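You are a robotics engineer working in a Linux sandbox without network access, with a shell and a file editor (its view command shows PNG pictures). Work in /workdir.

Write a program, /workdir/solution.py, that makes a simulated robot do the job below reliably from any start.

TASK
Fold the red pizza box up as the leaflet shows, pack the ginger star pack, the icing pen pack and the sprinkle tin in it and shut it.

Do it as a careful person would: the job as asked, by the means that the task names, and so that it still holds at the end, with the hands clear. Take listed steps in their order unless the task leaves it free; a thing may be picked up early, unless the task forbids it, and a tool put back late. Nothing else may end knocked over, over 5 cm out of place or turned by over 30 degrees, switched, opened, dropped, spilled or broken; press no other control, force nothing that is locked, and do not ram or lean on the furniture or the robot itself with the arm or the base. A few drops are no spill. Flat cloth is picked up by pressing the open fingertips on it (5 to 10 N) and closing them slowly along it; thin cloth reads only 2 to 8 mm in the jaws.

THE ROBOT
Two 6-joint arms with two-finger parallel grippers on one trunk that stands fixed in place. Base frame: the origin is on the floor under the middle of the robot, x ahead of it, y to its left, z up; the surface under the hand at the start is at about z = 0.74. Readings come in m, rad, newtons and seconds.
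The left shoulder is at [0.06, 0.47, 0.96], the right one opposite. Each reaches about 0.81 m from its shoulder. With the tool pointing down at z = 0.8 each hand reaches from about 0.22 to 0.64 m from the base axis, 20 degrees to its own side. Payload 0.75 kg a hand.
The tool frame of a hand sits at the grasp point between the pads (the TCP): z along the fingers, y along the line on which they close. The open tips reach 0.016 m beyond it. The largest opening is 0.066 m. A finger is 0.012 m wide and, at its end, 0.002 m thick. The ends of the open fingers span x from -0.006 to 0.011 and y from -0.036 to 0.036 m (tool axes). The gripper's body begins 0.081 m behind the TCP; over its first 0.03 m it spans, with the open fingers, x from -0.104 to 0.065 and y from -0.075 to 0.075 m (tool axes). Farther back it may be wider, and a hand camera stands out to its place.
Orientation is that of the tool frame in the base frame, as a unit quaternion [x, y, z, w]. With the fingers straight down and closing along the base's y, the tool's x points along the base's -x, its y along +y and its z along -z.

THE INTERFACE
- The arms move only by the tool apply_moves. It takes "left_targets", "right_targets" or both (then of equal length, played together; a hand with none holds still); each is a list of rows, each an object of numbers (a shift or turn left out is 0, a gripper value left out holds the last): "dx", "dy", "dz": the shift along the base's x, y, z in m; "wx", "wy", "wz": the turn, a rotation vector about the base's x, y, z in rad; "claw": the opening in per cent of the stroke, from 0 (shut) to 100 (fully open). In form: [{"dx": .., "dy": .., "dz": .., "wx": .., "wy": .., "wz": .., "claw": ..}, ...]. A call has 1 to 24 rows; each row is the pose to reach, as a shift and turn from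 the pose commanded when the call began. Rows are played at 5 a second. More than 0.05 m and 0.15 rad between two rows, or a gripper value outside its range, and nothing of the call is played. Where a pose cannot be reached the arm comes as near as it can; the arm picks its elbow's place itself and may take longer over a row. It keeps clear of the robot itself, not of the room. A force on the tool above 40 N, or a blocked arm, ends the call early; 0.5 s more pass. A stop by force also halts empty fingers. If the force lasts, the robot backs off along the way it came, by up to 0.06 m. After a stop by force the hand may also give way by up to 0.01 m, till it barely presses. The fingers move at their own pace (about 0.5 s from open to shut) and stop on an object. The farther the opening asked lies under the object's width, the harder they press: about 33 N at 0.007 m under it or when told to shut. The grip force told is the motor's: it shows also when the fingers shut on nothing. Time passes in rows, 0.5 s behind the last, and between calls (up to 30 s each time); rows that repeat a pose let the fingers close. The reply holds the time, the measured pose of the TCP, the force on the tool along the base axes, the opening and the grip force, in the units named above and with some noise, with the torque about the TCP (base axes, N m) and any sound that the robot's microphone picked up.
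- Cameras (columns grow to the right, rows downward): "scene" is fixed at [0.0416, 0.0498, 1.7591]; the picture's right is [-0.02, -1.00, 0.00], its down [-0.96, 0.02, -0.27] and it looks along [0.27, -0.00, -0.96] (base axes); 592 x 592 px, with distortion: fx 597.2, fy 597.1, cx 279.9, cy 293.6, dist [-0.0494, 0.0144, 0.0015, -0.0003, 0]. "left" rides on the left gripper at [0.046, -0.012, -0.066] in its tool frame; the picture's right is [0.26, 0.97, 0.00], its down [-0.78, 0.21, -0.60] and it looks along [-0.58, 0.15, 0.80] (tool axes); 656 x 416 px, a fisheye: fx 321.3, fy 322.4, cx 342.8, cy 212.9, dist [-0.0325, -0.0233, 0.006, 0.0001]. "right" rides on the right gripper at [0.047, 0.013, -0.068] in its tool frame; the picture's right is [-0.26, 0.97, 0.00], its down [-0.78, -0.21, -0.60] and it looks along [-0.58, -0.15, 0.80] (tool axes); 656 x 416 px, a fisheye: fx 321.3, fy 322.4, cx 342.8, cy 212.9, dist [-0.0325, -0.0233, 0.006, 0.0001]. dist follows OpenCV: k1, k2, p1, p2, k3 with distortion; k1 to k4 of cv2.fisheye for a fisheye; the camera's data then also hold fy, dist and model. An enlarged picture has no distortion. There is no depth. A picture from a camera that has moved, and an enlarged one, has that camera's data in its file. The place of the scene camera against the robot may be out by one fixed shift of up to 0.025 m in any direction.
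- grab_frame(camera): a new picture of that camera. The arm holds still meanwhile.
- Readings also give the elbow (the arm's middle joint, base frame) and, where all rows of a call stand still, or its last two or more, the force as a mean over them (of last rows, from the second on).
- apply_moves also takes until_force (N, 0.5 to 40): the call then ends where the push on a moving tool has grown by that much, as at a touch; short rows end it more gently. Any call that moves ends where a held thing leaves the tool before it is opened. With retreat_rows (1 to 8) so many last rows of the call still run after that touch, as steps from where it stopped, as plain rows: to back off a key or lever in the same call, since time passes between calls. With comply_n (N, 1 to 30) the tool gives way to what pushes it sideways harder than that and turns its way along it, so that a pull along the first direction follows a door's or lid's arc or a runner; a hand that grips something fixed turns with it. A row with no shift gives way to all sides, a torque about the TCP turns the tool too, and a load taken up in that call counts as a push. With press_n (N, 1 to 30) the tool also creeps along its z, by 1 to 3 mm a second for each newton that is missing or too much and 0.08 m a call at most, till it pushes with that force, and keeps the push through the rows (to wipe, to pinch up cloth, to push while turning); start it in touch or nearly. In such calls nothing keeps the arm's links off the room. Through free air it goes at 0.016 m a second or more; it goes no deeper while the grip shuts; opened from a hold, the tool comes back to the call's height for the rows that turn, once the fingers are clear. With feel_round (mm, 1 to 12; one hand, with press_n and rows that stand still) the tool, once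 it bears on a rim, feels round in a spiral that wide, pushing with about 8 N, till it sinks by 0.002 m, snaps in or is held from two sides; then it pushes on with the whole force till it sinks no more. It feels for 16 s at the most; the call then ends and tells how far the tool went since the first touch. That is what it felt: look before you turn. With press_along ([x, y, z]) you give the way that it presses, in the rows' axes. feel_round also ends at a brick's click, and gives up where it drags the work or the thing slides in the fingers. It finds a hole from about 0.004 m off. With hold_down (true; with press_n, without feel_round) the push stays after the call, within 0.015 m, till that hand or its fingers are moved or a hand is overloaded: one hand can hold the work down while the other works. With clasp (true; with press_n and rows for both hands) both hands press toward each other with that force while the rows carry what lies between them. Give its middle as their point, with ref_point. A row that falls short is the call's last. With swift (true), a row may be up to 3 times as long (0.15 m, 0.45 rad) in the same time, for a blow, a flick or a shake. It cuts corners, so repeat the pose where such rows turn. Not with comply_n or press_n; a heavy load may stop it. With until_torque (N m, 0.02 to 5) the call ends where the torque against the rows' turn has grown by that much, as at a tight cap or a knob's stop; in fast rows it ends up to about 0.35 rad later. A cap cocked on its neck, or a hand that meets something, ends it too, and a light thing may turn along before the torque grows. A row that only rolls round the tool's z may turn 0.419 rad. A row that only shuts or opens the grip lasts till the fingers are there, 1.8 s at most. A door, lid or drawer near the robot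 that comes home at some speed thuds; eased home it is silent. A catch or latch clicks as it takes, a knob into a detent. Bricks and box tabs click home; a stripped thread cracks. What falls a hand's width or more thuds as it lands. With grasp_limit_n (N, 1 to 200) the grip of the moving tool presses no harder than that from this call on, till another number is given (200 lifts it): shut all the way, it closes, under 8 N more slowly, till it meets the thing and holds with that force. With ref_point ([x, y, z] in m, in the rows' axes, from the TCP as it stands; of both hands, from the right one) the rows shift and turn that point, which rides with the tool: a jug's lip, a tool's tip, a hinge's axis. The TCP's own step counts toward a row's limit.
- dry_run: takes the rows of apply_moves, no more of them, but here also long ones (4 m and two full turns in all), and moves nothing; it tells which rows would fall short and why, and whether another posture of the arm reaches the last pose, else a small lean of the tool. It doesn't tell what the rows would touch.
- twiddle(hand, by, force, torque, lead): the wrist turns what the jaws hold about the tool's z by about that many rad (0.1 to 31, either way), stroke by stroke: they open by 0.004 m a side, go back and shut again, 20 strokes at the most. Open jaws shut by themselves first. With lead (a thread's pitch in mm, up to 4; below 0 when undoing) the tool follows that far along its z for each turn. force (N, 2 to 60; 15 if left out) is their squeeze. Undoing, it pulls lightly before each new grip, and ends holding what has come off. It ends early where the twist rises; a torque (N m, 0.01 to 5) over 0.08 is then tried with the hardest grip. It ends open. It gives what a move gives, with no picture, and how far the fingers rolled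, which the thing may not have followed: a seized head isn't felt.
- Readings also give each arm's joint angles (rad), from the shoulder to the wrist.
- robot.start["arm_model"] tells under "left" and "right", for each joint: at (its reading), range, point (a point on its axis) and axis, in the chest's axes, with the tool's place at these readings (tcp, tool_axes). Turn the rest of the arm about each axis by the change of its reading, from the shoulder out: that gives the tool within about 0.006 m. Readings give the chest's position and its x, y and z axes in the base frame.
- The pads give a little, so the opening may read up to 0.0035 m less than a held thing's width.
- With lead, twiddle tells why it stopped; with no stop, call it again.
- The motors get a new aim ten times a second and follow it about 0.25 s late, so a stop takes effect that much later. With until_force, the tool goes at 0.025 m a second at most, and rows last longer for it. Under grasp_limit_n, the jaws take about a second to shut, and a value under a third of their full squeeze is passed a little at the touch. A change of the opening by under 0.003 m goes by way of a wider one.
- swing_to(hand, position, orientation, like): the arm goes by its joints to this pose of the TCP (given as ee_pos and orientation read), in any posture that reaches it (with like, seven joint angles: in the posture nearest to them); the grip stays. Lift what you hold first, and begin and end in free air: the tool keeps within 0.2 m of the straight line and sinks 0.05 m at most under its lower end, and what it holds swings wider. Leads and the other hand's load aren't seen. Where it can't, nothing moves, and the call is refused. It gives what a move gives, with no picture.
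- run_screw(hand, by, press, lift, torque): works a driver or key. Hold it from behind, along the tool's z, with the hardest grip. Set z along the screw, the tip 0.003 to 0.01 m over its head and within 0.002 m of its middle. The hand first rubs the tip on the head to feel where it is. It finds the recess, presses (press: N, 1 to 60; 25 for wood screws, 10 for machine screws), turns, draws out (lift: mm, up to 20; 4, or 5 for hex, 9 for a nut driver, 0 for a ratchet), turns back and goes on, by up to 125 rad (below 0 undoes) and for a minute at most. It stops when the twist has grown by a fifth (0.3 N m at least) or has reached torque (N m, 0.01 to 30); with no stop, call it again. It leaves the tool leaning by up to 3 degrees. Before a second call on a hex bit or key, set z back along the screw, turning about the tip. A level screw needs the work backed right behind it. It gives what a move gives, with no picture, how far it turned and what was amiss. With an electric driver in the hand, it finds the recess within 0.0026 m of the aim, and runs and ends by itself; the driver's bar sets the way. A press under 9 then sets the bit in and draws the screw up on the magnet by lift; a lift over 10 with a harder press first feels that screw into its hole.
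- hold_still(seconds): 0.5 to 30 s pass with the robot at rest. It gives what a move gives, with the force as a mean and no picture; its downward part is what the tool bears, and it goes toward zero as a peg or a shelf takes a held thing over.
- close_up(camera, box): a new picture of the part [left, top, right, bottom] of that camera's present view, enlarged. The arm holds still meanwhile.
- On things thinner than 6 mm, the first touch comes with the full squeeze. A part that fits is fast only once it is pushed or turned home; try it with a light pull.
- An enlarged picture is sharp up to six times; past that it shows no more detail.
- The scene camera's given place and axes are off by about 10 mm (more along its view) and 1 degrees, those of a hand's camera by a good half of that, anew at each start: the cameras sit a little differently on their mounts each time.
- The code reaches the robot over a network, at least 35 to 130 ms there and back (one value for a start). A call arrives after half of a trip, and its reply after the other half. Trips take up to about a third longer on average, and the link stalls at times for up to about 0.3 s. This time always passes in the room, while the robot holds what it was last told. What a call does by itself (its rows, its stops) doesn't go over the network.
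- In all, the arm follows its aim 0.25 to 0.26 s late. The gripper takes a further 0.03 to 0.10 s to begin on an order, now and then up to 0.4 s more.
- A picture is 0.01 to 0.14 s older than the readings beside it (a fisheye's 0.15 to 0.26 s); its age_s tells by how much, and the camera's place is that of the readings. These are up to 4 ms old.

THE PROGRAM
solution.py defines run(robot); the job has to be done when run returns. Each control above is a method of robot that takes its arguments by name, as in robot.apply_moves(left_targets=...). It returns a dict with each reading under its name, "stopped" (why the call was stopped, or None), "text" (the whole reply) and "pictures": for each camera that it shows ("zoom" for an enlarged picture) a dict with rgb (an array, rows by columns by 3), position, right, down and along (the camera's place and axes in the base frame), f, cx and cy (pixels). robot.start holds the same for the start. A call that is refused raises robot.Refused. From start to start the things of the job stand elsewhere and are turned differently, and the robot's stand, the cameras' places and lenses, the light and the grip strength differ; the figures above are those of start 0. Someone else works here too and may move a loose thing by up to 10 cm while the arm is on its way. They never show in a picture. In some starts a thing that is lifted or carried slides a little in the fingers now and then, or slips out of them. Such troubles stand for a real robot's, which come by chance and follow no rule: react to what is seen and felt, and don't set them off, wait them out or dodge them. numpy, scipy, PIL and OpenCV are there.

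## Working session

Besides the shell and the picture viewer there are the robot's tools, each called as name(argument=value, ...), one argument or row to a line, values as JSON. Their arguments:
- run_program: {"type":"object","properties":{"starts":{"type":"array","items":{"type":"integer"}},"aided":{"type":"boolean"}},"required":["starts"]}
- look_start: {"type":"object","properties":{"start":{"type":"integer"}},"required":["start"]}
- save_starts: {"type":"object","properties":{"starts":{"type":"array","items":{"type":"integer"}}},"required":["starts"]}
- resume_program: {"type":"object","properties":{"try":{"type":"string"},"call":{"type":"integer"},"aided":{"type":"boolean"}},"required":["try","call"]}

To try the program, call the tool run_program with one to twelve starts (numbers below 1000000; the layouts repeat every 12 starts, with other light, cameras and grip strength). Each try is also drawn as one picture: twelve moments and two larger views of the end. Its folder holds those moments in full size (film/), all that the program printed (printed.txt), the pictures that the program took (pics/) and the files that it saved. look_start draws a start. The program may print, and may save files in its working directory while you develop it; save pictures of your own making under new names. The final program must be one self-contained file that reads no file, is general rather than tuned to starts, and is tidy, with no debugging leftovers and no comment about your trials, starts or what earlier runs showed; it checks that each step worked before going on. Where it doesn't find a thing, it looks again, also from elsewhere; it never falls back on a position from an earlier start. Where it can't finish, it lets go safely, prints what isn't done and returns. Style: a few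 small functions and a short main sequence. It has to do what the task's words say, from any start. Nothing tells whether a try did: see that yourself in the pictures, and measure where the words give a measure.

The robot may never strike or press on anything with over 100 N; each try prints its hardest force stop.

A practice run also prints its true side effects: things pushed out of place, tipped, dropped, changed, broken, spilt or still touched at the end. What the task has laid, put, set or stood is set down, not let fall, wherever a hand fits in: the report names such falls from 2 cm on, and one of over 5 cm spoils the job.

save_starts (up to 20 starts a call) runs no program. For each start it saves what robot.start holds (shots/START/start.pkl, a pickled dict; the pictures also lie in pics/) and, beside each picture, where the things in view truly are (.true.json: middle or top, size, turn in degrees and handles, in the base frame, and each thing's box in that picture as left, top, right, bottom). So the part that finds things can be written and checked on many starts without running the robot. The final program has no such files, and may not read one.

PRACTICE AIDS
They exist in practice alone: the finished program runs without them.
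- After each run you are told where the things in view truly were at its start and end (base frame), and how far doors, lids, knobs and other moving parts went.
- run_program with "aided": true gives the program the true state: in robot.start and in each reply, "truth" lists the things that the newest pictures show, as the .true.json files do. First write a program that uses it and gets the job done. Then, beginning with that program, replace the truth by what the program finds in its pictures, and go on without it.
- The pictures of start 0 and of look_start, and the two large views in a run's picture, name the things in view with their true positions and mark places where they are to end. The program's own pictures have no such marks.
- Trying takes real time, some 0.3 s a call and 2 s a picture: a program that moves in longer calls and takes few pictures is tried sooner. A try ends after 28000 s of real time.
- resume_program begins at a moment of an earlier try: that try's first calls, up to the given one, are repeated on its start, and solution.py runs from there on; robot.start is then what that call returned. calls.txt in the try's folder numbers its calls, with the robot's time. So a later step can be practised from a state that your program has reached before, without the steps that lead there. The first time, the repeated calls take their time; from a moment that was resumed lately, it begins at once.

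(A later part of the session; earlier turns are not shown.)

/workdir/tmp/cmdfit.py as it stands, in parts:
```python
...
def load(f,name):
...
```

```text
truly, parts that move: red pizza box left front ear turns from 90 (shut) to 0 (open) degrees: 0 at the start, -62.4 to 163.5 on the way, 89.6 at the end; red pizza box right side turns from 90 (shut) to 0 (open) degrees: 0 at the start, 0 to 154.2 on the way, 89.2 at the end; red pizza box right front ear turns from 90 (shut) to 0 (open) degrees: 0 at the start, -50.9 to 164.1 on the way, 89.6 at the end; red pizza box inner wall turns from 90 (shut) to 0 (open) degrees: 0 at the start, -0.1 to 100.1 on the way, 90.2 at the end; red pizza box wall top turns from 90 (shut) to 0 (open) degrees: 0 at the start, -0.2 to 97.8 on the way, 89 at the end; red pizza box front wall turns from 90 (shut) to 0 (open) degrees: 0 at the start, -0.1 to 90.5 on the way, 89.5 at the end; red pizza box right back ear turns from 90 (shut) to 0 (open) degrees: 0 at the start, -51.3 to 164.3 on the way, 88.6 at the end; red pizza box back wall turns from 90 (shut) to 0 (open) degrees: -0 at the start, -0.6 to 91.1 on the way, 1.4 at the end
Stopped, because the lid does not stay shut. Not done: shutting the lid.

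start 63: the program ran to its end; ended at 2791 s after 1218 calls; force stops 2, the hardest at 40 N; side effects: none; picture: runs/051_start63/film.png
truly, at the start (base frame, m): red pizza box middle [0.384, -0.041, 0.741], turned -149.0 degrees; ginger star pack middle [0.553, 0.266, 0.753], turned -147.0 degrees; red pizza box inside top [0.385, -0.043, 0.743], turned -149.0 degrees; icing pen pack middle [0.414, 0.316, 0.75], turned -27.0 degrees; sprinkle tin middle [0.292, 0.272, 0.753], turned 170.0 degrees; red pizza box right side middle [0.291, -0.097, 0.741], turned to -0.0 degrees (shut 90.0, open 0.0); red pizza box right front ear middle [0.234, 0.0, 0.741], turned to -0.0 degrees (shut 90.0, open 0.0); red pizza box front wall middle [0.326, 0.056, 0.741], turned to -0.0 degrees (shut 90.0, open 0.0); red pizza box wall top middle [0.311, 0.082, 0.741], turned to -0.0 degrees (shut 90.0, open 0.0); red pizza box inner wall middle [0.296, 0.107, 0.741], turned to -0.0 degrees (shut 90.0, open 0.0); red pizza box left front ear middle [0.419, 0.111, 0.741], turned to -0.0 degrees (shut 90.0, open 0.0); red pizza box right back ear middle [0.349, -0.193, 0.741], turned to 0.0 degrees (shut 90.0, open 0.0); red pizza box back wall middle [0.442, -0.139, 0.741], turned to -0.0 degrees (shut 90.0, open 0.0); red pizza box left side middle [0.477, 0.014, 0.741], turned to -0.0 degrees (shut 90.0, open 0.0); red pizza box left back ear middle [0.535, -0.083, 0.741], turned to 0.0 degrees (shut 90.0, open 0.0); red pizza box right lid wing middle [0.415, -0.284, 0.741], turned to 0.0 degrees (shut 90.0, open 0.0)
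truly, at the end (base frame, m): red pizza box middle [0.412, 0.071, 0.741], turned 175.0 degrees; red pizza box inside top [0.412, 0.069, 0.743], turned 175.0 degrees; red pizza box wall top middle [0.42, 0.154, 0.795], turned to 89.5 degrees (shut 90.0, open 0.0); red pizza box front wall middle [0.42, 0.157, 0.768], turned to 89.5 degrees (shut 90.0, open 0.0); red pizza box lid flap middle [0.419, 0.146, 0.776], turned to 88.3 degrees (shut 90.0, open 0.0); red pizza box right lid wing middle [0.335, 0.074, 0.776], turned to 88.1 degrees (shut 90.0, open 0.0); red pizza box right side middle [0.331, 0.078, 0.768], turned to 89.7 degrees (shut 90.0, open 0.0); red pizza box lid middle [0.412, 0.064, 0.796], turned to 91.2 degrees (shut 90.0, open 0.0)
truly, parts that move: red pizza box right side turns from 90 (shut) to 0 (open) degrees: -0 at the start, -0 to 151.9 on the way, 89.7 at the end; red pizza box right front ear turns from 90 (shut) to 0 (open) degrees: -0 at the start, -42.9 to 164.4 on the way, 89.6 at the end; red pizza box front wall turns from 90 (shut) to 0 (open) degrees: -0 at the start, -0.1 to 90.5 on the way, 89.5 at the end; red pizza box wall top turns from 90 (shut) to 0 (open) degrees: -0 at the start, -0.2 to 97.3 on the way, 89.5 at the end; red pizza box inner wall turns from 90 (shut) to 0 (open) degrees: -0 at the start, -0.1 to 110.5 on the way, 89.8 at the end; red pizza box left front ear turns from 90 (shut) to 0 (open) degrees: -0 at the start, -69 to 163.7 on the way, 89.6 at the end; red pizza box right back ear turns from 90 (shut) to 0 (open) degrees: 0 at the start, -43.3 to 163.9 on the way, 89.5 at the end; red pizza box back wall turns from 90 (shut) to 0 (open) degrees: -0 at the start, -0.5 to 91 on the way, 87.5 at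 the end
The box is folded, packed and shut.

start 64: the program ran to its end; ended at 2648 s after 1238 calls; force stops 6, the hardest at 45 N; side effects: none; picture: runs/051_start64/film.png
truly, at the start (base frame, m): red pizza box middle [0.502, -0.028, 0.741], turned -179.0 degrees; ginger star pack middle [0.563, 0.31, 0.753], turned -33.0 degrees; red pizza box inside top [0.502, -0.03, 0.743], turned -179.0 degrees; icing pen pack middle [0.384, 0.37, 0.75], turned 95.0 degrees; sprinkle tin middle [0.35, 0.214, 0.753], turned -160.0 degrees; red pizza box inner wall middle [0.5, 0.145, 0.741], turned to -0.0 degrees (shut 90.0, open 0.0); red pizza box wall top middle [0.5, 0.115, 0.741], turned to -0.0 degrees (shut 90.0, open 0.0); red pizza box right front ear middle [0.393, 0.083, 0.741], turned to -0.0 degrees (shut 90.0, open 0.0); red pizza box front wall middle [0.501, 0.085, 0.741], turned to -0.0 degrees (shut 90.0, open 0.0); red pizza box right side middle [0.394, -0.029, 0.741], turned to -0.0 degrees (shut 90.0, open 0.0); red pizza box right back ear middle [0.395, -0.142, 0.741], turned to 0.0 degrees (shut 90.0, open 0.0); red pizza box left front ear middle [0.609, 0.086, 0.741], turned to -0.0 degrees (shut 90.0, open 0.0); red pizza box back wall middle [0.503, -0.141, 0.741], turned to -0.0 degrees (shut 90.0, open 0.0); red pizza box right lid wing middle [0.406, -0.254, 0.741], turned to 0.0 degrees (shut 90.0, open 0.0); red pizza box left side middle [0.61, -0.027, 0.741], turned to -0.0 degrees (shut 90.0, open 0.0); red pizza box lid middle [0.504, -0.249, 0.741], turned to 0.0 degrees (shut 90.0, open 0.0)
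truly, at the end (base frame, m): red pizza box middle [0.411, 0.073, 0.741], turned -177.0 degrees; ginger star pack middle [0.406, 0.116, 0.756], turned 3.0 degrees; red pizza box inside top [0.411, 0.072, 0.743], turned -177.0 degrees; icing pen pack middle [0.412, 0.071, 0.753], turned 3.0 degrees; sprinkle tin middle [0.411, 0.018, 0.756], turned 113.0 degrees; red pizza box lid flap middle [0.421, -0.111, 0.908], turned to 79.1 degrees (shut 90.0, open 0.0); red pizza box wall top middle [0.406, 0.157, 0.795], turned to 89.3 degrees (shut 90.0, open 0.0); red pizza box front wall middle [0.406, 0.16, 0.768], turned to 89.5 degrees (shut 90.0, open 0.0); red pizza box right lid wing middle [0.345, -0.085, 0.832], turned to 95.0 degrees (shut 90.0, open 0.0); red pizza box lid middle [0.421, -0.098, 0.821], turned to 62.3 degrees (shut 90.0, open 0.0); red pizza box left lid wing middle [0.495, -0.076, 0.832], turned to 95.0 degrees (shut 90.0, open 0.0); red pizza box right side middle [0.33, 0.069, 0.768], turned to 91.3 degrees (shut 90.0, open 0.0); red pizza box left side middle [0.492, 0.078, 0.768], turned to 89.5 degrees (shut 90.0, open 0.0)
truly, parts that move: red pizza box inner wall turns from 90 (shut) to 0 (open) degrees: -0 at the start, -0.2 to 100.4 on the way, 89.9 at the end; red pizza box wall top turns from 90 (shut) to 0 (open) degrees: -0 at the start, -0.3 to 97.3 on the way, 89.3 at the end; red pizza box right front ear turns from 90 (shut) to 0 (open) degrees: -0 at the start, -50.4 to 165.3 on the way, 89.6 at the end; red pizza box front wall turns from 90 (shut) to 0 (open) degrees: -0 at the start, -0.3 to 90.5 on the way, 89.5 at the end; red pizza box right side turns from 90 (shut) to 0 (open) degrees: -0 at the start, -0 to 154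 on the way, 91.3 at the end; red pizza box right back ear turns from 90 (shut) to 0 (open) degrees: 0 at the start, -50.8 to 163.5 on the way, 89.5 at the end; red pizza box left front ear turns from 90 (shut) to 0 (open) degrees: -0 at the start, -35.4 to 165.7 on the way, 89.6 at the end; red pizza box back wall turns from 90 (shut) to 0 (open) degrees: -0 at the start, -0.8 to 16 on the way, 4.7 at the end
Stopped, because the lid does not stay shut. Not done: shutting the lid.

start 65: the program ran to its end; ended at 2995 s after 1310 calls; force stops 1, the hardest at 40 N; side effects: none; picture: runs/051_start65/film.png
truly, at the start (base frame, m): red pizza box middle [0.438, -0.076, 0.741], turned 159.0 degrees; ginger star pack middle [0.558, 0.371, 0.753], turned 36.0 degrees; red pizza box inside top [0.437, -0.078, 0.743], turned 159.0 degrees; icing pen pack middle [0.328, 0.369, 0.75], turned 20.0 degrees; sprinkle tin middle [0.514, 0.26, 0.753], turned -82.0 degrees; red pizza box right side middle [0.337, -0.038, 0.741], turned to -0.0 degrees (shut 90.0, open 0.0); red pizza box right back ear middle [0.297, -0.144, 0.741], turned to 0.0 degrees (shut 90.0, open 0.0); red pizza box right front ear middle [0.376, 0.067, 0.741], turned to -0.0 degrees (shut 90.0, open 0.0); red pizza box back wall middle [0.398, -0.182, 0.741], turned to -0.0 degrees (shut 90.0, open 0.0); red pizza box front wall middle [0.478, 0.03, 0.741], turned to -0.0 degrees (shut 90.0, open 0.0); red pizza box wall top middle [0.488, 0.058, 0.741], turned to -0.0 degrees (shut 90.0, open 0.0); red pizza box right lid wing middle [0.268, -0.252, 0.741], turned to 0.0 degrees (shut 90.0, open 0.0); red pizza box inner wall middle [0.498, 0.085, 0.741], turned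 to -0.0 degrees (shut 90.0, open 0.0); red pizza box left side middle [0.539, -0.114, 0.741], turned to -0.0 degrees (shut 90.0, open 0.0); red pizza box lid middle [0.36, -0.283, 0.741], turned to 0.0 degrees (shut 90.0, open 0.0); red pizza box left back ear middle [0.5, -0.22, 0.741], turned to 0.0 degrees (shut 90.0, open 0.0)
truly, at the end (base frame, m): red pizza box middle [0.404, 0.08, 0.741], turned -176.0 degrees; ginger star pack middle [0.399, 0.117, 0.756], turned 4.0 degrees; red pizza box inside top [0.404, 0.078, 0.743], turned -176.0 degrees; icing pen pack middle [0.402, 0.072, 0.753], turned 3.0 degrees; sprinkle tin middle [0.405, 0.021, 0.756], turned -169.0 degrees; red pizza box lid flap middle [0.42, -0.193, 0.847], turned to 78.5 degrees (shut 90.0, open 0.0); red pizza box wall top middle [0.399, 0.163, 0.794], turned to 94.2 degrees (shut 90.0, open 0.0); red pizza box right lid wing middle [0.34, -0.127, 0.805], turned to 90.8 degrees (shut 90.0, open 0.0); red pizza box front wall middle [0.398, 0.167, 0.768], turned to 89.5 degrees (shut 90.0, open 0.0); red pizza box inner wall middle [0.399, 0.159, 0.768], turned to 85.0 degrees (shut 90.0, open 0.0); red pizza box left front ear middle [0.451, 0.166, 0.768], turned to 89.6 degrees (shut 90.0, open 0.0); red pizza box lid middle [0.417, -0.13, 0.785], turned to 27.9 degrees (shut 90.0, open 0.0); red pizza box left lid wing middle [0.492, -0.118, 0.805], turned to 94.2 degrees (shut 90.0, open 0.0); red pizza box right side middle [0.322, 0.075, 0.768], turned to 90.0 degrees (shut 90.0, open 0.0); red pizza box left side middle [0.485, 0.085, 0.768], turned to 90.4 degrees (shut 90.0, open 0.0)
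truly, parts that move: red pizza box right side turns from 90 (shut) to 0 (open) degrees: -0 at the start, -0 to 152.9 on the way, 90 at the end; red pizza box right back ear turns from 90 (shut) to 0 (open) degrees: 0 at the start, -47 to 163.4 on the way, 87.8 at the end; red pizza box right front ear turns from 90 (shut) to 0 (open) degrees: -0 at the start, -46.6 to 165.3 on the way, 89.6 at the end; red pizza box back wall turns from 90 (shut) to 0 (open) degrees: -0 at the start, -0.5 to 20.2 on the way, 2.5 at the end; red pizza box front wall turns from 90 (shut) to 0 (open) degrees: -0 at the start, -0.1 to 90.5 on the way, 89.5 at the end; red pizza box wall top turns from 90 (shut) to 0 (open) degrees: -0 at the start, -0.2 to 97 on the way, 94.2 at the end; red pizza box right lid wing turns from 90 (shut) to 0 (open) degrees: 0 at the start, 0 to 156.1 on the way, 90.8 at the end; red pizza box inner wall turns from 90 (shut) to 0 (open) degrees: -0 at the start, -0.1 to 100.8 on the way, 85 at the end
Stopped, because the lid does not stay shut. Not done: shutting the lid.

start 66: the program ran to its end; ended at 3084 s after 1331 calls; force stops 5, the hardest at 48 N; side effects: none; picture: runs/051_start66/film.png
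truly, at the start (base frame, m): red pizza box middle [0.462, -0.006, 0.741], turned 158.0 degrees; ginger star pack middle [0.604, 0.327, 0.753], turned 57.0 degrees; red pizza box inside top [0.461, -0.007, 0.743], turned 158.0 degrees; icing pen pack middle [0.462, 0.302, 0.75], turned 149.0 degrees; sprinkle tin middle [0.34, 0.28, 0.753], turned 26.0 degrees; red pizza box right front ear middle [0.402, 0.139, 0.741], turned to -0.0 degrees (shut 90.0, open 0.0); red pizza box right back ear middle [0.32, -0.071, 0.741], turned to 0.0 degrees (shut 90.0, open 0.0); red pizza box right side middle [0.361, 0.034, 0.741], turned to -0.0 degrees (shut 90.0, open 0.0); red pizza box inner wall middle [0.525, 0.155, 0.741], turned to -0.0 degrees (shut 90.0, open 0.0); red pizza box right lid wing middle [0.288, -0.179, 0.741], turned to 0.0 degrees (shut 90.0, open 0.0); red pizza box back wall middle [0.42, -0.111, 0.741], turned to -0.0 degrees (shut 90.0, open 0.0); red pizza box wall top middle [0.514, 0.128, 0.741], turned to -0.0 degrees (shut 90.0, open 0.0); red pizza box front wall middle [0.503, 0.1, 0.741], turned to -0.0 degrees (shut 90.0, open 0.0); red pizza box lid middle [0.38, -0.211, 0.741], turned to 0.0 degrees (shut 90.0, open 0.0); red pizza box left back ear middle [0.521, -0.15, 0.741], turned to 0.0 degrees (shut 90.0, open 0.0); red pizza box left side middle [0.562, -0.045, 0.741], turned to -0.0 degrees (shut 90.0, open 0.0)
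truly, at the end (base frame, m): red pizza box middle [0.405, 0.099, 0.741], turned -180.0 degrees; ginger star pack middle [0.407, 0.133, 0.756], turned 0.0 degrees; red pizza box inside top [0.405, 0.098, 0.743], turned -180.0 degrees; icing pen pack middle [0.407, 0.088, 0.753], turned -180.0 degrees; sprinkle tin middle [0.405, 0.04, 0.756], turned -109.0 degrees; red pizza box wall top middle [0.405, 0.183, 0.794], turned to 93.7 degrees (shut 90.0, open 0.0); red pizza box lid flap middle [0.406, -0.116, 0.895], turned to 85.0 degrees (shut 90.0, open 0.0); red pizza box front wall middle [0.405, 0.186, 0.768], turned to 89.5 degrees (shut 90.0, open 0.0); red pizza box right lid wing middle [0.328, -0.072, 0.828], turned to 86.9 degrees (shut 90.0, open 0.0); red pizza box right side middle [0.324, 0.099, 0.768], turned to 89.9 degrees (shut 90.0, open 0.0); red pizza box lid middle [0.406, -0.087, 0.814], turned to 49.7 degrees (shut 90.0, open 0.0); red pizza box left lid wing middle [0.484, -0.071, 0.828], turned to 87.4 degrees (shut 90.0, open 0.0); red pizza box left side middle [0.487, 0.099, 0.768], turned to 90.0 degrees (shut 90.0, open 0.0); red pizza box right back ear middle [0.353, 0.015, 0.768], turned to 88.3 degrees (shut 90.0, open 0.0)
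truly, parts that move: red pizza box right front ear turns from 90 (shut) to 0 (open) degrees: -0 at the start, -57.4 to 163.5 on the way, 89.6 at the end; red pizza box right back ear turns from 90 (shut) to 0 (open) degrees: 0 at the start, -57.8 to 164.9 on the way, 88.3 at the end; red pizza box right side turns from 90 (shut) to 0 (open) degrees: -0 at the start, -0 to 156 on the way, 89.9 at the end; red pizza box inner wall turns from 90 (shut) to 0 (open) degrees: -0 at the start, -0.2 to 111.1 on the way, 85.5 at the end; red pizza box right lid wing turns from 90 (shut) to 0 (open) degrees: 0 at the start, 0 to 161.2 on the way, 86.9 at the end; red pizza box back wall turns from 90 (shut) to 0 (open) degrees: -0 at the start, -0.5 to 90.7 on the way, 15 at the end; red pizza box wall top turns from 90 (shut) to 0 (open) degrees: -0 at the start, -0.2 to 97.3 on the way, 93.7 at the end; red pizza box front wall turns from 90 (shut) to 0 (open) degrees: -0 at the start, -0.1 to 90.5 on the way, 89.5 at the end
Stopped, because the lid does not stay shut. Not done: shutting the lid.

start 67: the program ran to its end; ended at 2871 s after 1290 calls; force stops 0; side effects: none; picture: runs/051_start67/film.png
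truly, at the start (base frame, m): red pizza box middle [0.446, -0.072, 0.741], turned 169.0 degrees; ginger star pack middle [0.693, 0.25, 0.753], turned 75.0 degrees; red pizza box inside top [0.446, -0.073, 0.743], turned 169.0 degrees; icing pen pack middle [0.541, 0.273, 0.75], turned -53.0 degrees; sprinkle tin middle [0.38, 0.269, 0.753], turned -17.0 degrees; red pizza box right side middle [0.34, -0.051, 0.741], turned to -0.0 degrees (shut 90.0, open 0.0); red pizza box right front ear middle [0.361, 0.059, 0.741], turned to -0.0 degrees (shut 90.0, open 0.0); red pizza box right back ear middle [0.319, -0.162, 0.741], turned to 0.0 degrees (shut 90.0, open 0.0); red pizza box front wall middle [0.467, 0.039, 0.741], turned to -0.0 degrees (shut 90.0, open 0.0); red pizza box back wall middle [0.424, -0.183, 0.741], turned to -0.0 degrees (shut 90.0, open 0.0); red pizza box wall top middle [0.473, 0.069, 0.741], turned to -0.0 degrees (shut 90.0, open 0.0); red pizza box inner wall middle [0.479, 0.098, 0.741], turned to -0.0 degrees (shut 90.0, open 0.0); red pizza box right lid wing middle [0.307, -0.274, 0.741], turned to 0.0 degrees (shut 90.0, open 0.0); red pizza box left side middle [0.552, -0.092, 0.741], turned to -0.0 degrees (shut 90.0, open 0.0); red pizza box lid middle [0.404, -0.289, 0.741], turned to 0.0 degrees (shut 90.0, open 0.0); red pizza box left front ear middle [0.573, 0.018, 0.741], turned to -0.0 degrees (shut 90.0, open 0.0)
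truly, at the end (base frame, m): red pizza box middle [0.409, 0.075, 0.741], turned 177.0 degrees; red pizza box inside top [0.409, 0.074, 0.743], turned 177.0 degrees; red pizza box wall top middle [0.413, 0.159, 0.794], turned to 91.4 degrees (shut 90.0, open 0.0); red pizza box front wall middle [0.413, 0.162, 0.768], turned to 89.5 degrees (shut 90.0, open 0.0); red pizza box lid flap middle [0.413, 0.15, 0.777], turned to 88.7 degrees (shut 90.0, open 0.0); red pizza box inner wall middle [0.413, 0.155, 0.768], turned to 87.8 degrees (shut 90.0, open 0.0); red pizza box right lid wing middle [0.332, 0.076, 0.776], turned to 91.2 degrees (shut 90.0, open 0.0); red pizza box right side middle [0.327, 0.08, 0.768], turned to 90.0 degrees (shut 90.0, open 0.0); red pizza box lid middle [0.408, 0.068, 0.797], turned to 90.8 degrees (shut 90.0, open 0.0); red pizza box left side middle [0.49, 0.071, 0.768], turned to 90.5 degrees (shut 90.0, open 0.0)
truly, parts that move: red pizza box right side turns from 90 (shut) to 0 (open) degrees: -0 at the start, -0 to 152.5 on the way, 90 at the end; red pizza box right front ear turns from 90 (shut) to 0 (open) degrees: -0 at the start, -45.3 to 165.4 on the way, 89.6 at the end; red pizza box right back ear turns from 90 (shut) to 0 (open) degrees: 0 at the start, -45.6 to 164.3 on the way, 89.5 at the end; red pizza box front wall turns from 90 (shut) to 0 (open) degrees: -0 at the start, -0.2 to 90.5 on the way, 89.5 at the end; red pizza box back wall turns from 90 (shut) to 0 (open) degrees: -0 at the start, -1.3 to 90.9 on the way, 87.5 at the end; red pizza box wall top turns from 90 (shut) to 0 (open) degrees: -0 at the start, -0.3 to 97.6 on the way, 91.4 at the end; red pizza box inner wall turns from 90 (shut) to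 0 (open) degrees: -0 at the start, -0.2 to 100.4 on the way, 87.8 at the end; red pizza box right lid wing turns from 90 (shut) to 0 (open) degrees: 0 at the start, 0 to 155.7 on the way, 91.2 at the end
The box is folded, packed and shut.

start 69: the program ran to its end; ended at 2475 s after 1118 calls; force stops 2, the hardest at 44 N; side effects: none; picture: runs/051_start69/film.png
truly, at the start (base frame, m): red pizza box middle [0.419, 0.004, 0.741], turned -177.0 degrees; ginger star pack middle [0.592, 0.305, 0.753], turned -8.0 degrees; red pizza box inside top [0.419, 0.002, 0.743], turned -177.0 degrees; icing pen pack middle [0.437, 0.298, 0.75], turned -64.0 degrees; sprinkle tin middle [0.333, 0.263, 0.753], turned -107.0 degrees; red pizza box right side middle [0.311, -0.002, 0.741], turned to -0.0 degrees (shut 90.0, open 0.0); red pizza box right back ear middle [0.317, -0.115, 0.741], turned to 0.0 degrees (shut 90.0, open 0.0); red pizza box back wall middle [0.425, -0.109, 0.741], turned to -0.0 degrees (shut 90.0, open 0.0); red pizza box right front ear middle [0.305, 0.11, 0.741], turned to -0.0 degrees (shut 90.0, open 0.0); red pizza box front wall middle [0.412, 0.117, 0.741], turned to -0.0 degrees (shut 90.0, open 0.0); red pizza box right lid wing middle [0.334, -0.226, 0.741], turned to 0.0 degrees (shut 90.0, open 0.0); red pizza box left side middle [0.527, 0.01, 0.741], turned to -0.0 degrees (shut 90.0, open 0.0); red pizza box lid middle [0.431, -0.217, 0.741], turned to 0.0 degrees (shut 90.0, open 0.0); red pizza box left back ear middle [0.533, -0.103, 0.741], turned to 0.0 degrees (shut 90.0, open 0.0); red pizza box wall top middle [0.411, 0.147, 0.741], turned to -0.0 degrees (shut 90.0, open 0.0); red pizza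 box inner wall middle [0.409, 0.176, 0.741], turned to -0.0 degrees (shut 90.0, open 0.0)
truly, at the end (base frame, m): red pizza box middle [0.412, 0.084, 0.741], turned 176.0 degrees; red pizza box inside top [0.411, 0.082, 0.743], turned 176.0 degrees; red pizza box wall top middle [0.417, 0.167, 0.794], turned to 90.8 degrees (shut 90.0, open 0.0); red pizza box front wall middle [0.417, 0.171, 0.768], turned to 89.5 degrees (shut 90.0, open 0.0); red pizza box inner wall middle [0.417, 0.164, 0.768], turned to 88.4 degrees (shut 90.0, open 0.0); red pizza box lid flap middle [0.416, 0.159, 0.766], turned to 85.3 degrees (shut 90.0, open 0.0); red pizza box right side middle [0.33, 0.089, 0.768], turned to 89.9 degrees (shut 90.0, open 0.0); red pizza box right lid wing middle [0.334, 0.085, 0.771], turned to 88.2 degrees (shut 90.0, open 0.0); red pizza box lid middle [0.411, 0.077, 0.791], turned to 94.4 degrees (shut 90.0, open 0.0); red pizza box left side middle [0.493, 0.079, 0.768], turned to 89.9 degrees (shut 90.0, open 0.0)
truly, parts that move: red pizza box right side turns from 90 (shut) to 0 (open) degrees: -0 at the start, -0 to 154.6 on the way, 89.9 at the end; red pizza box right back ear turns from 90 (shut) to 0 (open) degrees: 0 at the start, -52.8 to 164.8 on the way, 89.5 at the end; red pizza box back wall turns from 90 (shut) to 0 (open) degrees: -0 at the start, -0.8 to 90.8 on the way, 87.7 at the end; red pizza box right front ear turns from 90 (shut) to 0 (open) degrees: -0 at the start, -52.4 to 164.9 on the way, 89.6 at the end; red pizza box front wall turns from 90 (shut) to 0 (open) degrees: -0 at the start, -0.1 to 90.5 on the way, 89.5 at the end; red pizza box right lid wing turns from 90 (shut) to 0 (open) degrees: 0 at the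 start, 0 to 154.4 on the way, 88.2 at the end; red pizza box left side turns from 90 (shut) to 0 (open) degrees: -0 at the start, -0 to 154.6 on the way, 89.9 at the end; red pizza box lid turns from 90 (shut) to 0 (open) degrees: 0 at the start, -1.1 to 94.6 on the way, 94.4 at the end
The box is folded, packed and shut.

start 70: the program ran to its end; ended at 2895 s after 1312 calls; force stops 2, the hardest at 40 N; side effects: none; picture: runs/051_start70/film.png
truly, at the start (base frame, m): red pizza box middle [0.398, -0.049, 0.741], turned -174.0 degrees; ginger star pack middle [0.539, 0.25, 0.753], turned 175.0 degrees; red pizza box inside top [0.398, -0.05, 0.743], turned -174.0 degrees; icing pen pack middle [0.408, 0.267, 0.75], turned -91.0 degrees; sprinkle tin middle [0.32, 0.227, 0.753], turned 15.0 degrees; red pizza box right side middle [0.291, -0.06, 0.741], turned to -0.0 degrees (shut 90.0, open 0.0); red pizza box right back ear middle [0.302, -0.172, 0.741], turned to 0.0 degrees (shut 90.0, open 0.0); red pizza box right front ear middle [0.279, 0.052, 0.741], turned to -0.0 degrees (shut 90.0, open 0.0); red pizza box back wall middle [0.41, -0.161, 0.741], turned to -0.0 degrees (shut 90.0, open 0.0); red pizza box front wall middle [0.387, 0.064, 0.741], turned to -0.0 degrees (shut 90.0, open 0.0); red pizza box wall top middle [0.384, 0.094, 0.741], turned to -0.0 degrees (shut 90.0, open 0.0); red pizza box inner wall middle [0.381, 0.123, 0.741], turned to -0.0 degrees (shut 90.0, open 0.0); red pizza box left side middle [0.506, -0.038, 0.741], turned to -0.0 degrees (shut 90.0, open 0.0); red pizza box right lid wing middle [0.324, -0.282, 0.741], turned to 0.0 degrees (shut 90.0, open 0.0); red pizza box lid middle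 [0.421, -0.269, 0.741], turned to 0.0 degrees (shut 90.0, open 0.0); red pizza box left back ear middle [0.517, -0.15, 0.741], turned to 0.0 degrees (shut 90.0, open 0.0)
truly, at the end (base frame, m): red pizza box middle [0.404, 0.067, 0.741], turned -178.0 degrees; ginger star pack middle [0.401, 0.108, 0.756], turned -178.0 degrees; red pizza box inside top [0.404, 0.065, 0.743], turned -178.0 degrees; icing pen pack middle [0.402, 0.063, 0.753], turned -178.0 degrees; sprinkle tin middle [0.405, 0.008, 0.756], turned -74.0 degrees; red pizza box lid flap middle [0.411, -0.206, 0.848], turned to 78.0 degrees (shut 90.0, open 0.0); red pizza box right lid wing middle [0.333, -0.137, 0.805], turned to 90.9 degrees (shut 90.0, open 0.0); red pizza box wall top middle [0.402, 0.15, 0.794], turned to 90.9 degrees (shut 90.0, open 0.0); red pizza box lid middle [0.409, -0.143, 0.786], turned to 28.5 degrees (shut 90.0, open 0.0); red pizza box front wall middle [0.402, 0.154, 0.768], turned to 89.5 degrees (shut 90.0, open 0.0); red pizza box inner wall middle [0.402, 0.146, 0.768], turned to 88.3 degrees (shut 90.0, open 0.0); red pizza box left front ear middle [0.454, 0.152, 0.768], turned to 89.6 degrees (shut 90.0, open 0.0); red pizza box left lid wing middle [0.485, -0.133, 0.805], turned to 92.4 degrees (shut 90.0, open 0.0); red pizza box right side middle [0.322, 0.065, 0.768], turned to 90.1 degrees (shut 90.0, open 0.0); red pizza box left side middle [0.485, 0.069, 0.768], turned to 90.0 degrees (shut 90.0, open 0.0); red pizza box back wall middle [0.407, -0.046, 0.743], turned to 2.3 degrees (shut 90.0, open 0.0)
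truly, parts that move: red pizza box right side turns from 90 (shut) to 0 (open) degrees: -0 at the start, -0 to 153.1 on the way, 90.1 at the end; red pizza box right back ear turns from 90 (shut) to 0 (open) degrees: 0 at the start, -47.6 to 164.2 on the way, 89.4 at the end; red pizza box right front ear turns from 90 (shut) to 0 (open) degrees: -0 at the start, -47.2 to 165.5 on the way, 89.6 at the end; red pizza box back wall turns from 90 (shut) to 0 (open) degrees: -0 at the start, -0.3 to 19.2 on the way, 2.3 at the end; red pizza box front wall turns from 90 (shut) to 0 (open) degrees: -0 at the start, -0.1 to 90.5 on the way, 89.5 at the end; red pizza box wall top turns from 90 (shut) to 0 (open) degrees: -0 at the start, -0.2 to 97.6 on the way, 90.9 at the end; red pizza box inner wall turns from 90 (shut) to 0 (open) degrees: -0 at the start, -0.2 to 100.4 on the way, 88.3 at the end; red pizza box left side turns from 90 (shut) to 0 (open) degrees: -0 at the start, -0 to 153.6 on the way, 90 at the end
Stopped, because the lid does not stay shut. Not done: shutting the lid.

start 71: the program ran to its end; ended at 3166 s after 1396 calls; force stops 2, the hardest at 43 N; side effects: none; picture: runs/051_start71/film.png
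truly, at the start (base frame, m): red pizza box middle [0.365, -0.057, 0.741], turned -143.0 degrees; ginger star pack middle [0.558, 0.252, 0.753], turned -143.0 degrees; red pizza box inside top [0.366, -0.058, 0.743], turned -143.0 degrees; icing pen pack middle [0.358, 0.274, 0.75], turned -69.0 degrees; sprinkle tin middle [0.265, 0.28, 0.753], turned -70.0 degrees; red pizza box right front ear middle [0.211, -0.032, 0.741], turned to -0.0 degrees (shut 90.0, open 0.0); red pizza box right side middle [0.278, -0.122, 0.741], turned to -0.0 degrees (shut 90.0, open 0.0); red pizza box front wall middle [0.296, 0.033, 0.741], turned to -0.0 degrees (shut 90.0, open 0.0); red pizza box wall top middle [0.278, 0.057, 0.741], turned to -0.0 degrees (shut 90.0, open 0.0); red pizza box left front ear middle [0.383, 0.098, 0.741], turned to -0.0 degrees (shut 90.0, open 0.0); red pizza box inner wall middle [0.261, 0.081, 0.741], turned to -0.0 degrees (shut 90.0, open 0.0); red pizza box right back ear middle [0.346, -0.212, 0.741], turned to 0.0 degrees (shut 90.0, open 0.0); red pizza box left side middle [0.451, 0.008, 0.741], turned to -0.0 degrees (shut 90.0, open 0.0); red pizza box back wall middle [0.433, -0.147, 0.741], turned to -0.0 degrees (shut 90.0, open 0.0); red pizza box left back ear middle [0.519, -0.082, 0.741], turned to 0.0 degrees (shut 90.0, open 0.0); red pizza box right lid wing middle [0.422, -0.295, 0.741], turned to 0.0 degrees (shut 90.0, open 0.0)
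truly, at the end (base frame, m): red pizza box middle [0.431, 0.068, 0.741], turned 172.0 degrees; ginger star pack middle [0.433, 0.106, 0.756], turned 172.0 degrees; red pizza box inside top [0.431, 0.066, 0.743], turned 172.0 degrees; icing pen pack middle [0.432, 0.06, 0.753], turned 172.0 degrees; sprinkle tin middle [0.425, 0.011, 0.756], turned 13.0 degrees; red pizza box lid flap middle [0.409, -0.089, 0.939], turned to 94.2 degrees (shut 90.0, open 0.0); red pizza box wall top middle [0.442, 0.15, 0.795], turned to 89.4 degrees (shut 90.0, open 0.0); red pizza box lid middle [0.41, -0.082, 0.856], turned to 24.0 degrees (shut 90.0, open 0.0); red pizza box front wall middle [0.443, 0.154, 0.768], turned to 89.5 degrees (shut 90.0, open 0.0); red pizza box right lid wing middle [0.338, -0.054, 0.867], turned to 96.0 degrees (shut 90.0, open 0.0); red pizza box left lid wing middle [0.492, -0.076, 0.866], turned to 80.1 degrees (shut 90.0, open 0.0); red pizza box right side middle [0.35, 0.079, 0.768], turned to 90.3 degrees (shut 90.0, open 0.0); red pizza box back wall middle [0.416, -0.036, 0.761], turned to 45.9 degrees (shut 90.0, open 0.0)
truly, parts that move: red pizza box right front ear turns from 90 (shut) to 0 (open) degrees: -0 at the start, -51.3 to 163.7 on the way, 89.6 at the end; red pizza box right side turns from 90 (shut) to 0 (open) degrees: -0 at the start, -0 to 154.3 on the way, 90.3 at the end; red pizza box front wall turns from 90 (shut) to 0 (open) degrees: -0 at the start, -0.3 to 90.5 on the way, 89.5 at the end; red pizza box wall top turns from 90 (shut) to 0 (open) degrees: -0 at the start, -0.4 to 97.5 on the way, 89.4 at the end; red pizza box left front ear turns from 90 (shut) to 0 (open) degrees: -0 at the start, -69.7 to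 164.3 on the way, 89.6 at the end; red pizza box inner wall turns from 90 (shut) to 0 (open) degrees: -0 at the start, -0.1 to 109.5 on the way, 89.8 at the end; red pizza box right back ear turns from 90 (shut) to 0 (open) degrees: 0 at the start, -51.7 to 164.5 on the way, 89.9 at the end; red pizza box left side turns from 90 (shut) to 0 (open) degrees: -0 at the start, -0 to 160 on the way, 89.2 at the end
Stopped, because the lid does not stay shut. Not done: shutting the lid.
```

```bash
cd /workdir; f(){ sed -n '/lift_lid/,$p' runs/051_start$1/log.txt | sed 's/.*lift_lid/lift_lid/; s/| err.*//; s/ G[0-9]* F/ F/; s/<STOP row \([0-9]*\) (\(.\).*limit at \([0-9]*\)>/<S\1\2>/; s/  */ /g' | cut -c1-150 | head -$2; }; for s in 60 69; do echo == $s; f $s 12; done; for s in 61 62 66 71; do echo == $s; f $s 20; done
```

```text
== 60
lift_lid [c 0.4]
 lifted lid=12 flap=61 | r [ -2 -202 202] e[ 0 -3 0] w2 F[-4 -8 -2] => #70 t2436 q0.87 403 68 1 back=12 lid=3 | T back=15 lid=-1 flap=72 
close_lid
 ajar lid=10 | r [ 3 -43 222] e[ 1 -2 1] w66 F[-4 -8 0]
 ajar | r [ 3 -62 232] e[0 0 2] w66 F[0 0 3]
 ajar back=90 | r [ 4 -74 145] e[1 0 3] w51 F[-1 0 2]
 ajar ear+-=95 ear--=95 lid=20 | r [ 0 -76 82] e[-2 6 14] w50 F[ -8 -10 12]
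 ajar lid=50 | r [ -2 -71 64] e[-3 4 1] w51 F[ 0 -2 -1]
 tucked ear+-=90 ear--=90 lid=82 flap=108 | l [ 6 62 66] e[ 2 2 -1] w26 F[1 0 3]
 shut lid=90 flap=90 | l [ 1 66 56] e[-2 2 0] w26 F[-4 1 14] => #71 t2536 q0.78 403 72 2 back=89 lid=98 | T back=88 lid=92 

END t2557 real2029 side+=90 back=88 front=90 ear+-=90 side-=90 ear++=90 top=90 ear--=90 inner=90 ear-+=90 lid=92 wing-=92 wing+=94 flap=88 true [-2. 3
== 69
lift_lid [c 0.7]
 lifted lid=13 flap=67 | r [ 1 -198 202] e[ 1 -2 1] w2 F[ -6 -10 -2] => #63 t2139 q0.74 398 74 1 back=8 lid=10 | T back=15 lid=-1 flap=78 
close_lid
 ajar lid=10 | r [ 2 -37 221] e[ 1 -1 0] w66 F[-6 -8 -1]
 ajar | r [ 3 -58 231] e[ 1 -1 0] w66 F[1 1 2]
 ajar back=90 | r [ 4 -71 145] e[ 3 -1 4] w50 F[ 2 -1 4]
 ajar ear--=99 lid=32 ear+-=99 | r [ 5 -71 89] e[ 4 7 21] w48 F[-5 -9 15]
 ajar lid=42 | r [ 5 -61 83] e[ 4 9 20] w49 F[-1 -4 9]
 tucked ear--=90 ear+-=90 | l [ 2 64 67] e[ 0 -1 0] w26 F[ 0 -1 2] <S15l>
 shut back=75 lid=56 flap=113 | l [ 0 84 81] e[0 0 0] w26 F[1 1 3] => #64 t2249 q0.82 415 76 -4 back=51 lid=27 | T back=50 lid=30 flap=79 
close_lid
 ajar back=47 lid=37 | r [ 1 -42 222] e[ 0 -2 1] w66 F[-7 -6 -1]
== 61
lift_lid [c 0.6] => #65 t2351 q0.88 399 61 -0 back=-0 lid=1 | T back=0 lid=-0 
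lift_lid [c 0.6]
 lifted lid=14 flap=65 | r [ 3 -196 204] e[ 1 -1 2] w2 F[-4 -9 -1] => #66 t2422 q0.78 398 63 0 back=9 lid=12 | T back=16 lid=-1 flap=76 
close_lid
 ajar lid=55 | r [ 0 -41 222] e[2 2 1] w66 F[-5 -6 -1]
 ajar lid=59 | r [ -1 -62 230] e[2 1 0] w66 F[0 0 3]
 ajar lid=70 | r [ 3 -77 154] e[ 6 -1 12] w49 F[-2 -5 9] <S9r>
 ajar | r [ 3 -76 150] e[0 0 0] w47 F[ 0 -2 2]
 ajar | r [ 3 -76 150] e[0 0 0] w47 F[ 0 -2 2] => #67 t2492 q0.81 403 68 3 back=30 lid=20 | T back=19 lid=32 
close_lid
 ajar lid=60 | r [ 3 -39 225] e[2 1 4] w66 F[-6 -6 -1]
 ajar | r [ 2 -59 232] e[1 2 1] w66 F[0 1 3]
 ajar back=10 lid=22 | r [ 1 -72 142] e[0 2 1] w50 F[0 0 2]
 ajar back=6 lid=19 | r [ -6 -73 71] e[-7 9 3] w50 F[-4 -3 3]
 ajar back=9 lid=24 | r [ -8 -66 58] e[-9 8 -5] w50 F[ 0 -1 -4]
 tucked | l [ 2 63 68] e[0 0 1] w26 F[ 0 -1 2]
 shut | l [ 0 71 55] e[-2 2 -1] w26 F[-1 -1 16] => #68 t2610 q0.80 404 68 3 back=13 lid=22 | T back=9 lid=24 
close_lid
 ajar lid=56 | r [ 1 -39 224] e[0 1 3] w66 F[-6 -7 -1]
 ajar | r [ 0 -61 231] e[-1 0 0] w66 F[0 1 3]
== 62
lift_lid [c 0.7]
 lifted lid=13 flap=68 | r [ -1 -193 203] e[1 1 2] w2 F[ -6 -10 -2] => #64 t2332 q0.82 400 66 1 back=11 lid=6 | T back=16 lid=-1 flap=82 
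close_lid
 ajar back=89 lid=10 | r [ 2 -38 223] e[0 1 2] w66 F[-5 -6 -1]
 ajar | r [ 1 -58 231] e[0 1 0] w66 F[1 1 3]
 ajar | r [ 2 -71 145] e[0 1 4] w50 F[0 0 4]
 ajar ear--=104 ear+-=105 lid=20 | r [ 3 -75 87] e[ 2 6 19] w48 F[ -8 -13 16]
 ajar lid=42 | r [ 3 -67 77] e[ 2 6 14] w51 F[ 0 -4 6]
 tucked ear--=90 ear+-=90 | l [-2 60 67] e[-1 0 0] w26 F[ 2 -2 2]
 shut back=74 lid=55 | l [-15 75 49] e[ 7 20 -7] w27 F[3 4 4] => #65 t2446 q0.84 410 69 -4 back=49 lid=22 | T back=45 lid=26 
close_lid
 ajar lid=35 | r [ 2 -40 222] e[ 1 -1 1] w66 F[-6 -7 -1]
 ajar | r [ 1 -60 230] e[ 0 -1 0] w66 F[1 0 2]
 ajar back=72 lid=40 | r [ 1 -73 143] e[0 0 1] w50 F[-2 -1 3]
 ajar back=90 lid=45 | r [ 0 -73 84] e[-2 8 16] w48 F[-4 -8 13]
 ajar | r [ 0 -65 79] e[-1 8 17] w50 F[-3 -7 10]
 tucked | l [-3 62 68] e[0 0 1] w26 F[ 1 -1 3]
 shut back=75 lid=56 | l [-15 84 50] e[ 9 24 -6] w26 F[4 5 4] => #66 t2559 q0.73 423 70 -8 back=50 lid=23 | T back=46 lid=28 flap=85 
close_lid
 ajar lid=36 | r [ 0 -40 222] e[ 0 -1 1] w66 F[-5 -6 0]
== 66
lift_lid [c 0.7]
 lifted lid=12 flap=70 | r [ 3 -198 202] e[ 1 -2 2] w2 F[-4 -9 -2] => #61 t2348 q0.73 402 73 0 back=9 lid=13 | T back=16 lid=-1 flap=78 
close_lid
 ajar lid=42 | r [ 0 -41 221] e[1 0 0] w66 F[-6 -7 0]
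 ajar | r [ 0 -62 230] e[ 1 -1 0] w66 F[1 1 3]
 ajar back=70 | r [ 0 -76 144] e[ 2 -1 2] w50 F[ 0 -1 4]
 ajar ear--=96 back=91 lid=33 ear+-=96 | r [ -3 -75 83] e[ 0 7 15] w48 F[ -7 -11 14]
 ajar lid=42 | r [ -3 -65 78] e[ 0 9 15] w50 F[-3 -7 9]
 tucked ear--=90 back=87 lid=46 ear+-=90 flap=83 | l [-9 57 69] e[ 0 -1 2] w26 F[ 0 -1 2] <S15l>
 shut back=75 lid=51 wing+=89 | l [-13 77 73] e[0 0 0] w26 F[-1 2 -4] => #62 t2463 q0.80 429 84 -4 back=51 lid=22 | T back=48 lid=28 
carry_box => #63 t2496 q0.74 403 61 0 | T back=44 
close_lid
 ajar lid=37 | r [ 3 -41 223] e[2 1 2] w66 F[-5 -6 -1]
 ajar | r [ 3 -62 232] e[2 0 1] w66 F[1 1 3]
 ajar back=70 lid=41 | r [ 3 -75 143] e[2 0 2] w50 F[0 0 3]
 ajar back=90 lid=45 | r [ -1 -73 84] e[-2 10 16] w48 F[-6 -9 13]
 ajar | r [ -1 -64 79] e[-2 10 16] w51 F[-4 -4 7]
 tucked lid=49 | l [-7 67 69] e[2 4 2] w26 F[1 0 2]
 shut wing-=90 back=75 lid=56 | l [-17 82 50] e[10 21 -6] w26 F[1 5 4] => #64 t2610 q0.82 417 62 -4 back=52 lid=28 | T back=50 lid=32 
close_lid
== 71
lift_lid [c 0.7]
 lifted lid=15 flap=69 | r [ -1 -199 202] e[ 0 -2 1] w2 F[ -6 -11 -2] => #65 t2404 q0.83 403 67 2 back=10 lid=6 | T back=15 lid=-1 flap=81 
close_lid
 ajar lid=10 | r [ 5 -40 221] e[ 3 -1 0] w66 F[-6 -7 0]
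 ajar | r [ 5 -60 231] e[4 0 0] w66 F[2 0 2]
 ajar back=90 | r [ 6 -71 143] e[5 1 2] w50 F[ 1 -1 3]
 ajar ear--=103 ear+-=103 lid=21 | r [ 6 -73 89] e[ 5 8 22] w48 F[ -7 -11 15]
 ajar lid=39 | r [ 7 -70 77] e[ 6 4 14] w52 F[ -4 -10 10]
 tucked ear--=98 ear+-=97 | l [ 3 60 66] e[ 0 1 -1] w26 F[ 2 -1 2]
 shut ear--=90 back=79 ear+-=90 lid=47 | l [-8 75 54] e[10 20 -2] w26 F[ 2 3 14] => #66 t2518 q0.77 416 71 -2 back=45 lid=24 | T back=56 lid=22 flap=8
close_lid
 ajar back=45 lid=31 | r [ 4 -42 222] e[ 2 -2 1] w66 F[-6 -6 -2]
 ajar | r [ 4 -62 231] e[ 2 -1 1] w66 F[1 2 3]
 ajar back=75 lid=34 | r [ 6 -75 146] e[ 4 -1 5] w50 F[1 1 3]
 ajar back=90 | r [ 1 -75 84] e[-1 7 16] w48 F[-6 -9 12]
 ajar ear--=93 ear+-=93 lid=40 | r [ -2 -78 67] e[ 1 -2 4] w51 F[ -6 -13 6]
 tucked ear--=90 ear+-=90 | l [-3 45 68] e[-4 -5 1] w26 F[0 0 2]
 shut lid=25 | l [-9 56 48] e[-1 7 -8] w26 F[1 1 3] => #67 t2631 q0.83 424 91 -4 back=47 lid=19 | T back=51 lid=22 flap=91 
carry_box => #68 t2664 q0.90 402 61 1 | T back=44 
close_lid
```

```bash
cd /workdir; python3 - <<'E'
import pickle,glob
for f in sorted(glob.glob('runs/051_start*'))+[f'runs/050_start{s}' for s in (52,29,23,27,26)]:
    R=[c for c in pickle.load(open(f+'/records.pkl','rb'))['records'] if 'box' in c]
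    i=next(i for i,c in enumerate(R) if 'lid' in c['loose']); T=R[i-1]['true'][1]; E=R[i-1]['box'][1]; N=R[i]['true'][1]
    first={k:next(c['true'][1][k] for c in R if k in c['loose'] and c['true'][1][k]>70) for k in(('ear',1,-1),('ear',-1,-1))}
    print(f[-11:],'ears %.1f %.1f'%(T['ear',1,-1],T['ear',-1,-1]),'(first %.1f %.1f)'%tuple(first.values()),'est %.0f %.0f'%(E['ear',1,-1],E['ear',-1,-1]),'sides %.1f %.1f'%(T['side',1],T['side',-1]),'wings %.1f %.1f'%(T['wing',1],T['wing',-1]),'est %.0f %.0f'%(E['wing',1],E['wing',-1]),'after lift %.0f %.0f'%(N['back'],N['lid']))
E
f(){ sed -n '/lift_lid/,$p' runs/051_start$1/log.txt | sed 's/.*lift_lid/lift_lid/; s/| err.*//; s/ G[0-9]* F/ F/; s/<STOP row \([0-9]*\) (\(.\).*limit at \([0-9]*\)>/<S\1\2>/; s/  */ /g' | cut -c1-150 | head -$2; }; for s in 64 65 70; do echo == $s; f $s 5; done;  for s in 63 67; do echo == $s; f $s 10; done
```

```text
051_start60 ears 86.0 87.9 (first 87.0 88.7) est 91 92 sides 90.1 90.1 wings 94.3 91.9 est 95 92 after lift 15 -1
051_start61 ears 86.9 89.5 (first 87.9 90.3) est 92 96 sides 90.9 90.8 wings 90.4 93.4 est 91 95 after lift 0 -0
051_start62 ears 86.8 87.8 (first 87.6 88.6) est 91 92 sides 90.9 90.8 wings 95.0 89.7 est 95 91 after lift 16 -1
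051_start63 ears 87.2 88.1 (first 88.1 89.0) est 93 93 sides 89.9 90.0 wings 89.9 88.6 est 90 89 after lift 15 -1
051_start64 ears 88.2 88.6 (first 89.3 89.6) est 93 92 sides 89.2 90.8 wings 94.0 95.0 est 95 95 after lift 16 -1
051_start65 ears 86.8 87.2 (first 87.7 88.1) est 91 93 sides 90.6 90.2 wings 92.4 91.0 est 95 91 after lift 16 -1
051_start66 ears 87.2 89.2 (first 88.1 90.1) est 90 94 sides 89.8 89.9 wings 86.6 93.8 est 87 95 after lift 16 -1
051_start67 ears 86.7 87.5 (first 87.7 88.4) est 90 91 sides 90.6 90.1 wings 90.7 91.7 est 92 92 after lift 15 -1
051_start69 ears 87.9 88.2 (first 88.8 89.0) est 92 94 sides 90.0 90.0 wings 92.3 89.1 est 93 91 after lift 15 -1
051_start70 ears 87.7 88.7 (first 88.6 89.6) est 92 93 sides 90.3 90.6 wings 93.5 91.0 est 95 92 after lift 15 -1
051_start71 ears 88.8 89.3 (first 89.7 90.1) est 93 93 sides 90.5 90.6 wings 85.6 96.6 est 85 97 after lift 15 -1
050_start52 ears 89.0 88.6 (first 90.1 89.7) est 92 92 sides 90.5 90.6 wings 84.7 82.9 est 84 83 after lift 16 -1
050_start29 ears 91.2 91.3 (first 92.4 92.4) est 95 96 sides 90.0 90.4 wings 88.3 82.7 est 89 83 after lift 16 -1
050_start23 ears 89.3 88.9 (first 90.2 89.7) est 92 90 sides 91.1 91.1 wings 85.6 91.3 est 86 92 after lift 16 -1
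050_start27 ears 89.7 90.8 (first 90.5 91.6) est 93 95 sides 91.0 91.1 wings 85.6 88.4 est 84 89 after lift 15 -1
050_start26 ears 87.2 91.6 (first 88.5 92.6) est 91 97 sides 84.6 90.9 wings 85.2 87.8 est 85 88 after lift 16 -1
== 64
lift_lid [c 0.5]
 lifted lid=13 flap=66 | r [ -2 -198 200] e[-1 -1 -1] w2 F[ -6 -10 -2] => #63 t2231 q0.76 400 72 1 back=3 lid=20 | T back=16 lid=-1 flap=78 
close_lid
 ajar lid=57 | r [ -3 -45 223] e[ 0 -2 2] w66 F[-6 -7 -1]
 ajar lid=63 | r [ -1 -64 233] e[ 2 -1 2] w66 F[1 1 3]
== 65
lift_lid [c 0.6]
 lifted lid=12 flap=67 | r [ 2 -196 201] e[0 0 1] w2 F[ -6 -10 -3] => #66 t2413 q0.71 403 69 -0 back=5 lid=20 | T back=16 lid=-1 flap=79 
close_lid
 ajar lid=57 | r [ 0 -42 221] e[ 2 -2 0] w66 F[-5 -7 1]
 ajar lid=63 | r [ 0 -60 233] e[2 0 2] w66 F[1 1 4] <S8r>
== 70
lift_lid [c 0.5]
 lifted lid=14 flap=66 | r [ 0 -201 202] e[ 1 -3 1] w2 F[-5 -9 -2] => #66 t2247 q0.77 401 70 -0 back=9 lid=13 | T back=15 lid=-1 flap=78 
close_lid
 ajar lid=58 | r [ -1 -44 222] e[ 2 -3 1] w66 F[-5 -7 0]
 ajar lid=64 | r [ -2 -64 232] e[ 2 -3 1] w66 F[1 2 4]
== 63
lift_lid [c 0.7]
 lifted lid=13 flap=66 | r [ 1 -197 201] e[ 0 -1 0] w2 F[-6 -9 -2] => #64 t2186 q0.72 400 72 0 back=7 lid=14 | T back=15 lid=-1 flap=77 
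close_lid
 ajar lid=10 | r [ 1 -40 221] e[ 0 -2 0] w66 F[-5 -7 -1]
 ajar | r [ 2 -59 230] e[1 0 0] w66 F[2 0 1]
 ajar back=90 | r [ 1 -72 142] e[ 0 -1 0] w50 F[-1 -2 3]
 ajar ear--=103 ear+-=103 lid=23 | r [ 1 -74 86] e[ 1 6 19] w48 F[ -7 -12 16]
 ajar lid=42 | r [ 2 -65 78] e[ 2 7 15] w51 F[-3 -6 8]
 tucked ear--=90 ear+-=90 | l [ 0 62 68] e[0 0 1] w27 F[ 1 -2 2]
 shut back=74 lid=56 | l [-13 79 49] e[ 9 22 -7] w27 F[4 4 4] => #65 t2299 q0.76 409 74 -5 back=49 lid=22 | T back=54 lid=26 flap=81 
== 67
lift_lid [c 0.5]
 lifted lid=14 flap=66 | r [ 1 -196 203] e[3 1 2] w2 F[-6 -8 -2] => #75 t2627 q0.76 400 64 1 back=8 lid=11 | T back=15 lid=-1 flap=78 
close_lid
 ajar lid=10 | r [ 2 -37 222] e[1 1 0] w66 F[-5 -6 -1]
 ajar | r [ 2 -59 231] e[1 0 1] w66 F[1 0 2]
 ajar back=90 | r [ 3 -72 146] e[2 0 4] w50 F[0 0 4]
 ajar ear--=100 lid=21 ear+-=100 | r [ 6 -75 86] e[ 5 6 18] w49 F[ -5 -12 15]
 ajar lid=42 | r [ 5 -64 79] e[ 5 8 16] w50 F[-1 -5 8]
 tucked ear--=90 ear+-=90 | l [ 0 63 69] e[1 0 2] w27 F[ 1 -1 2]
 shut back=75 lid=56 | l [-9 83 52] e[11 24 -4] w27 F[4 5 6] => #76 t2740 q0.83 406 68 -3 back=48 lid=23 | T back=54 lid=26 
```

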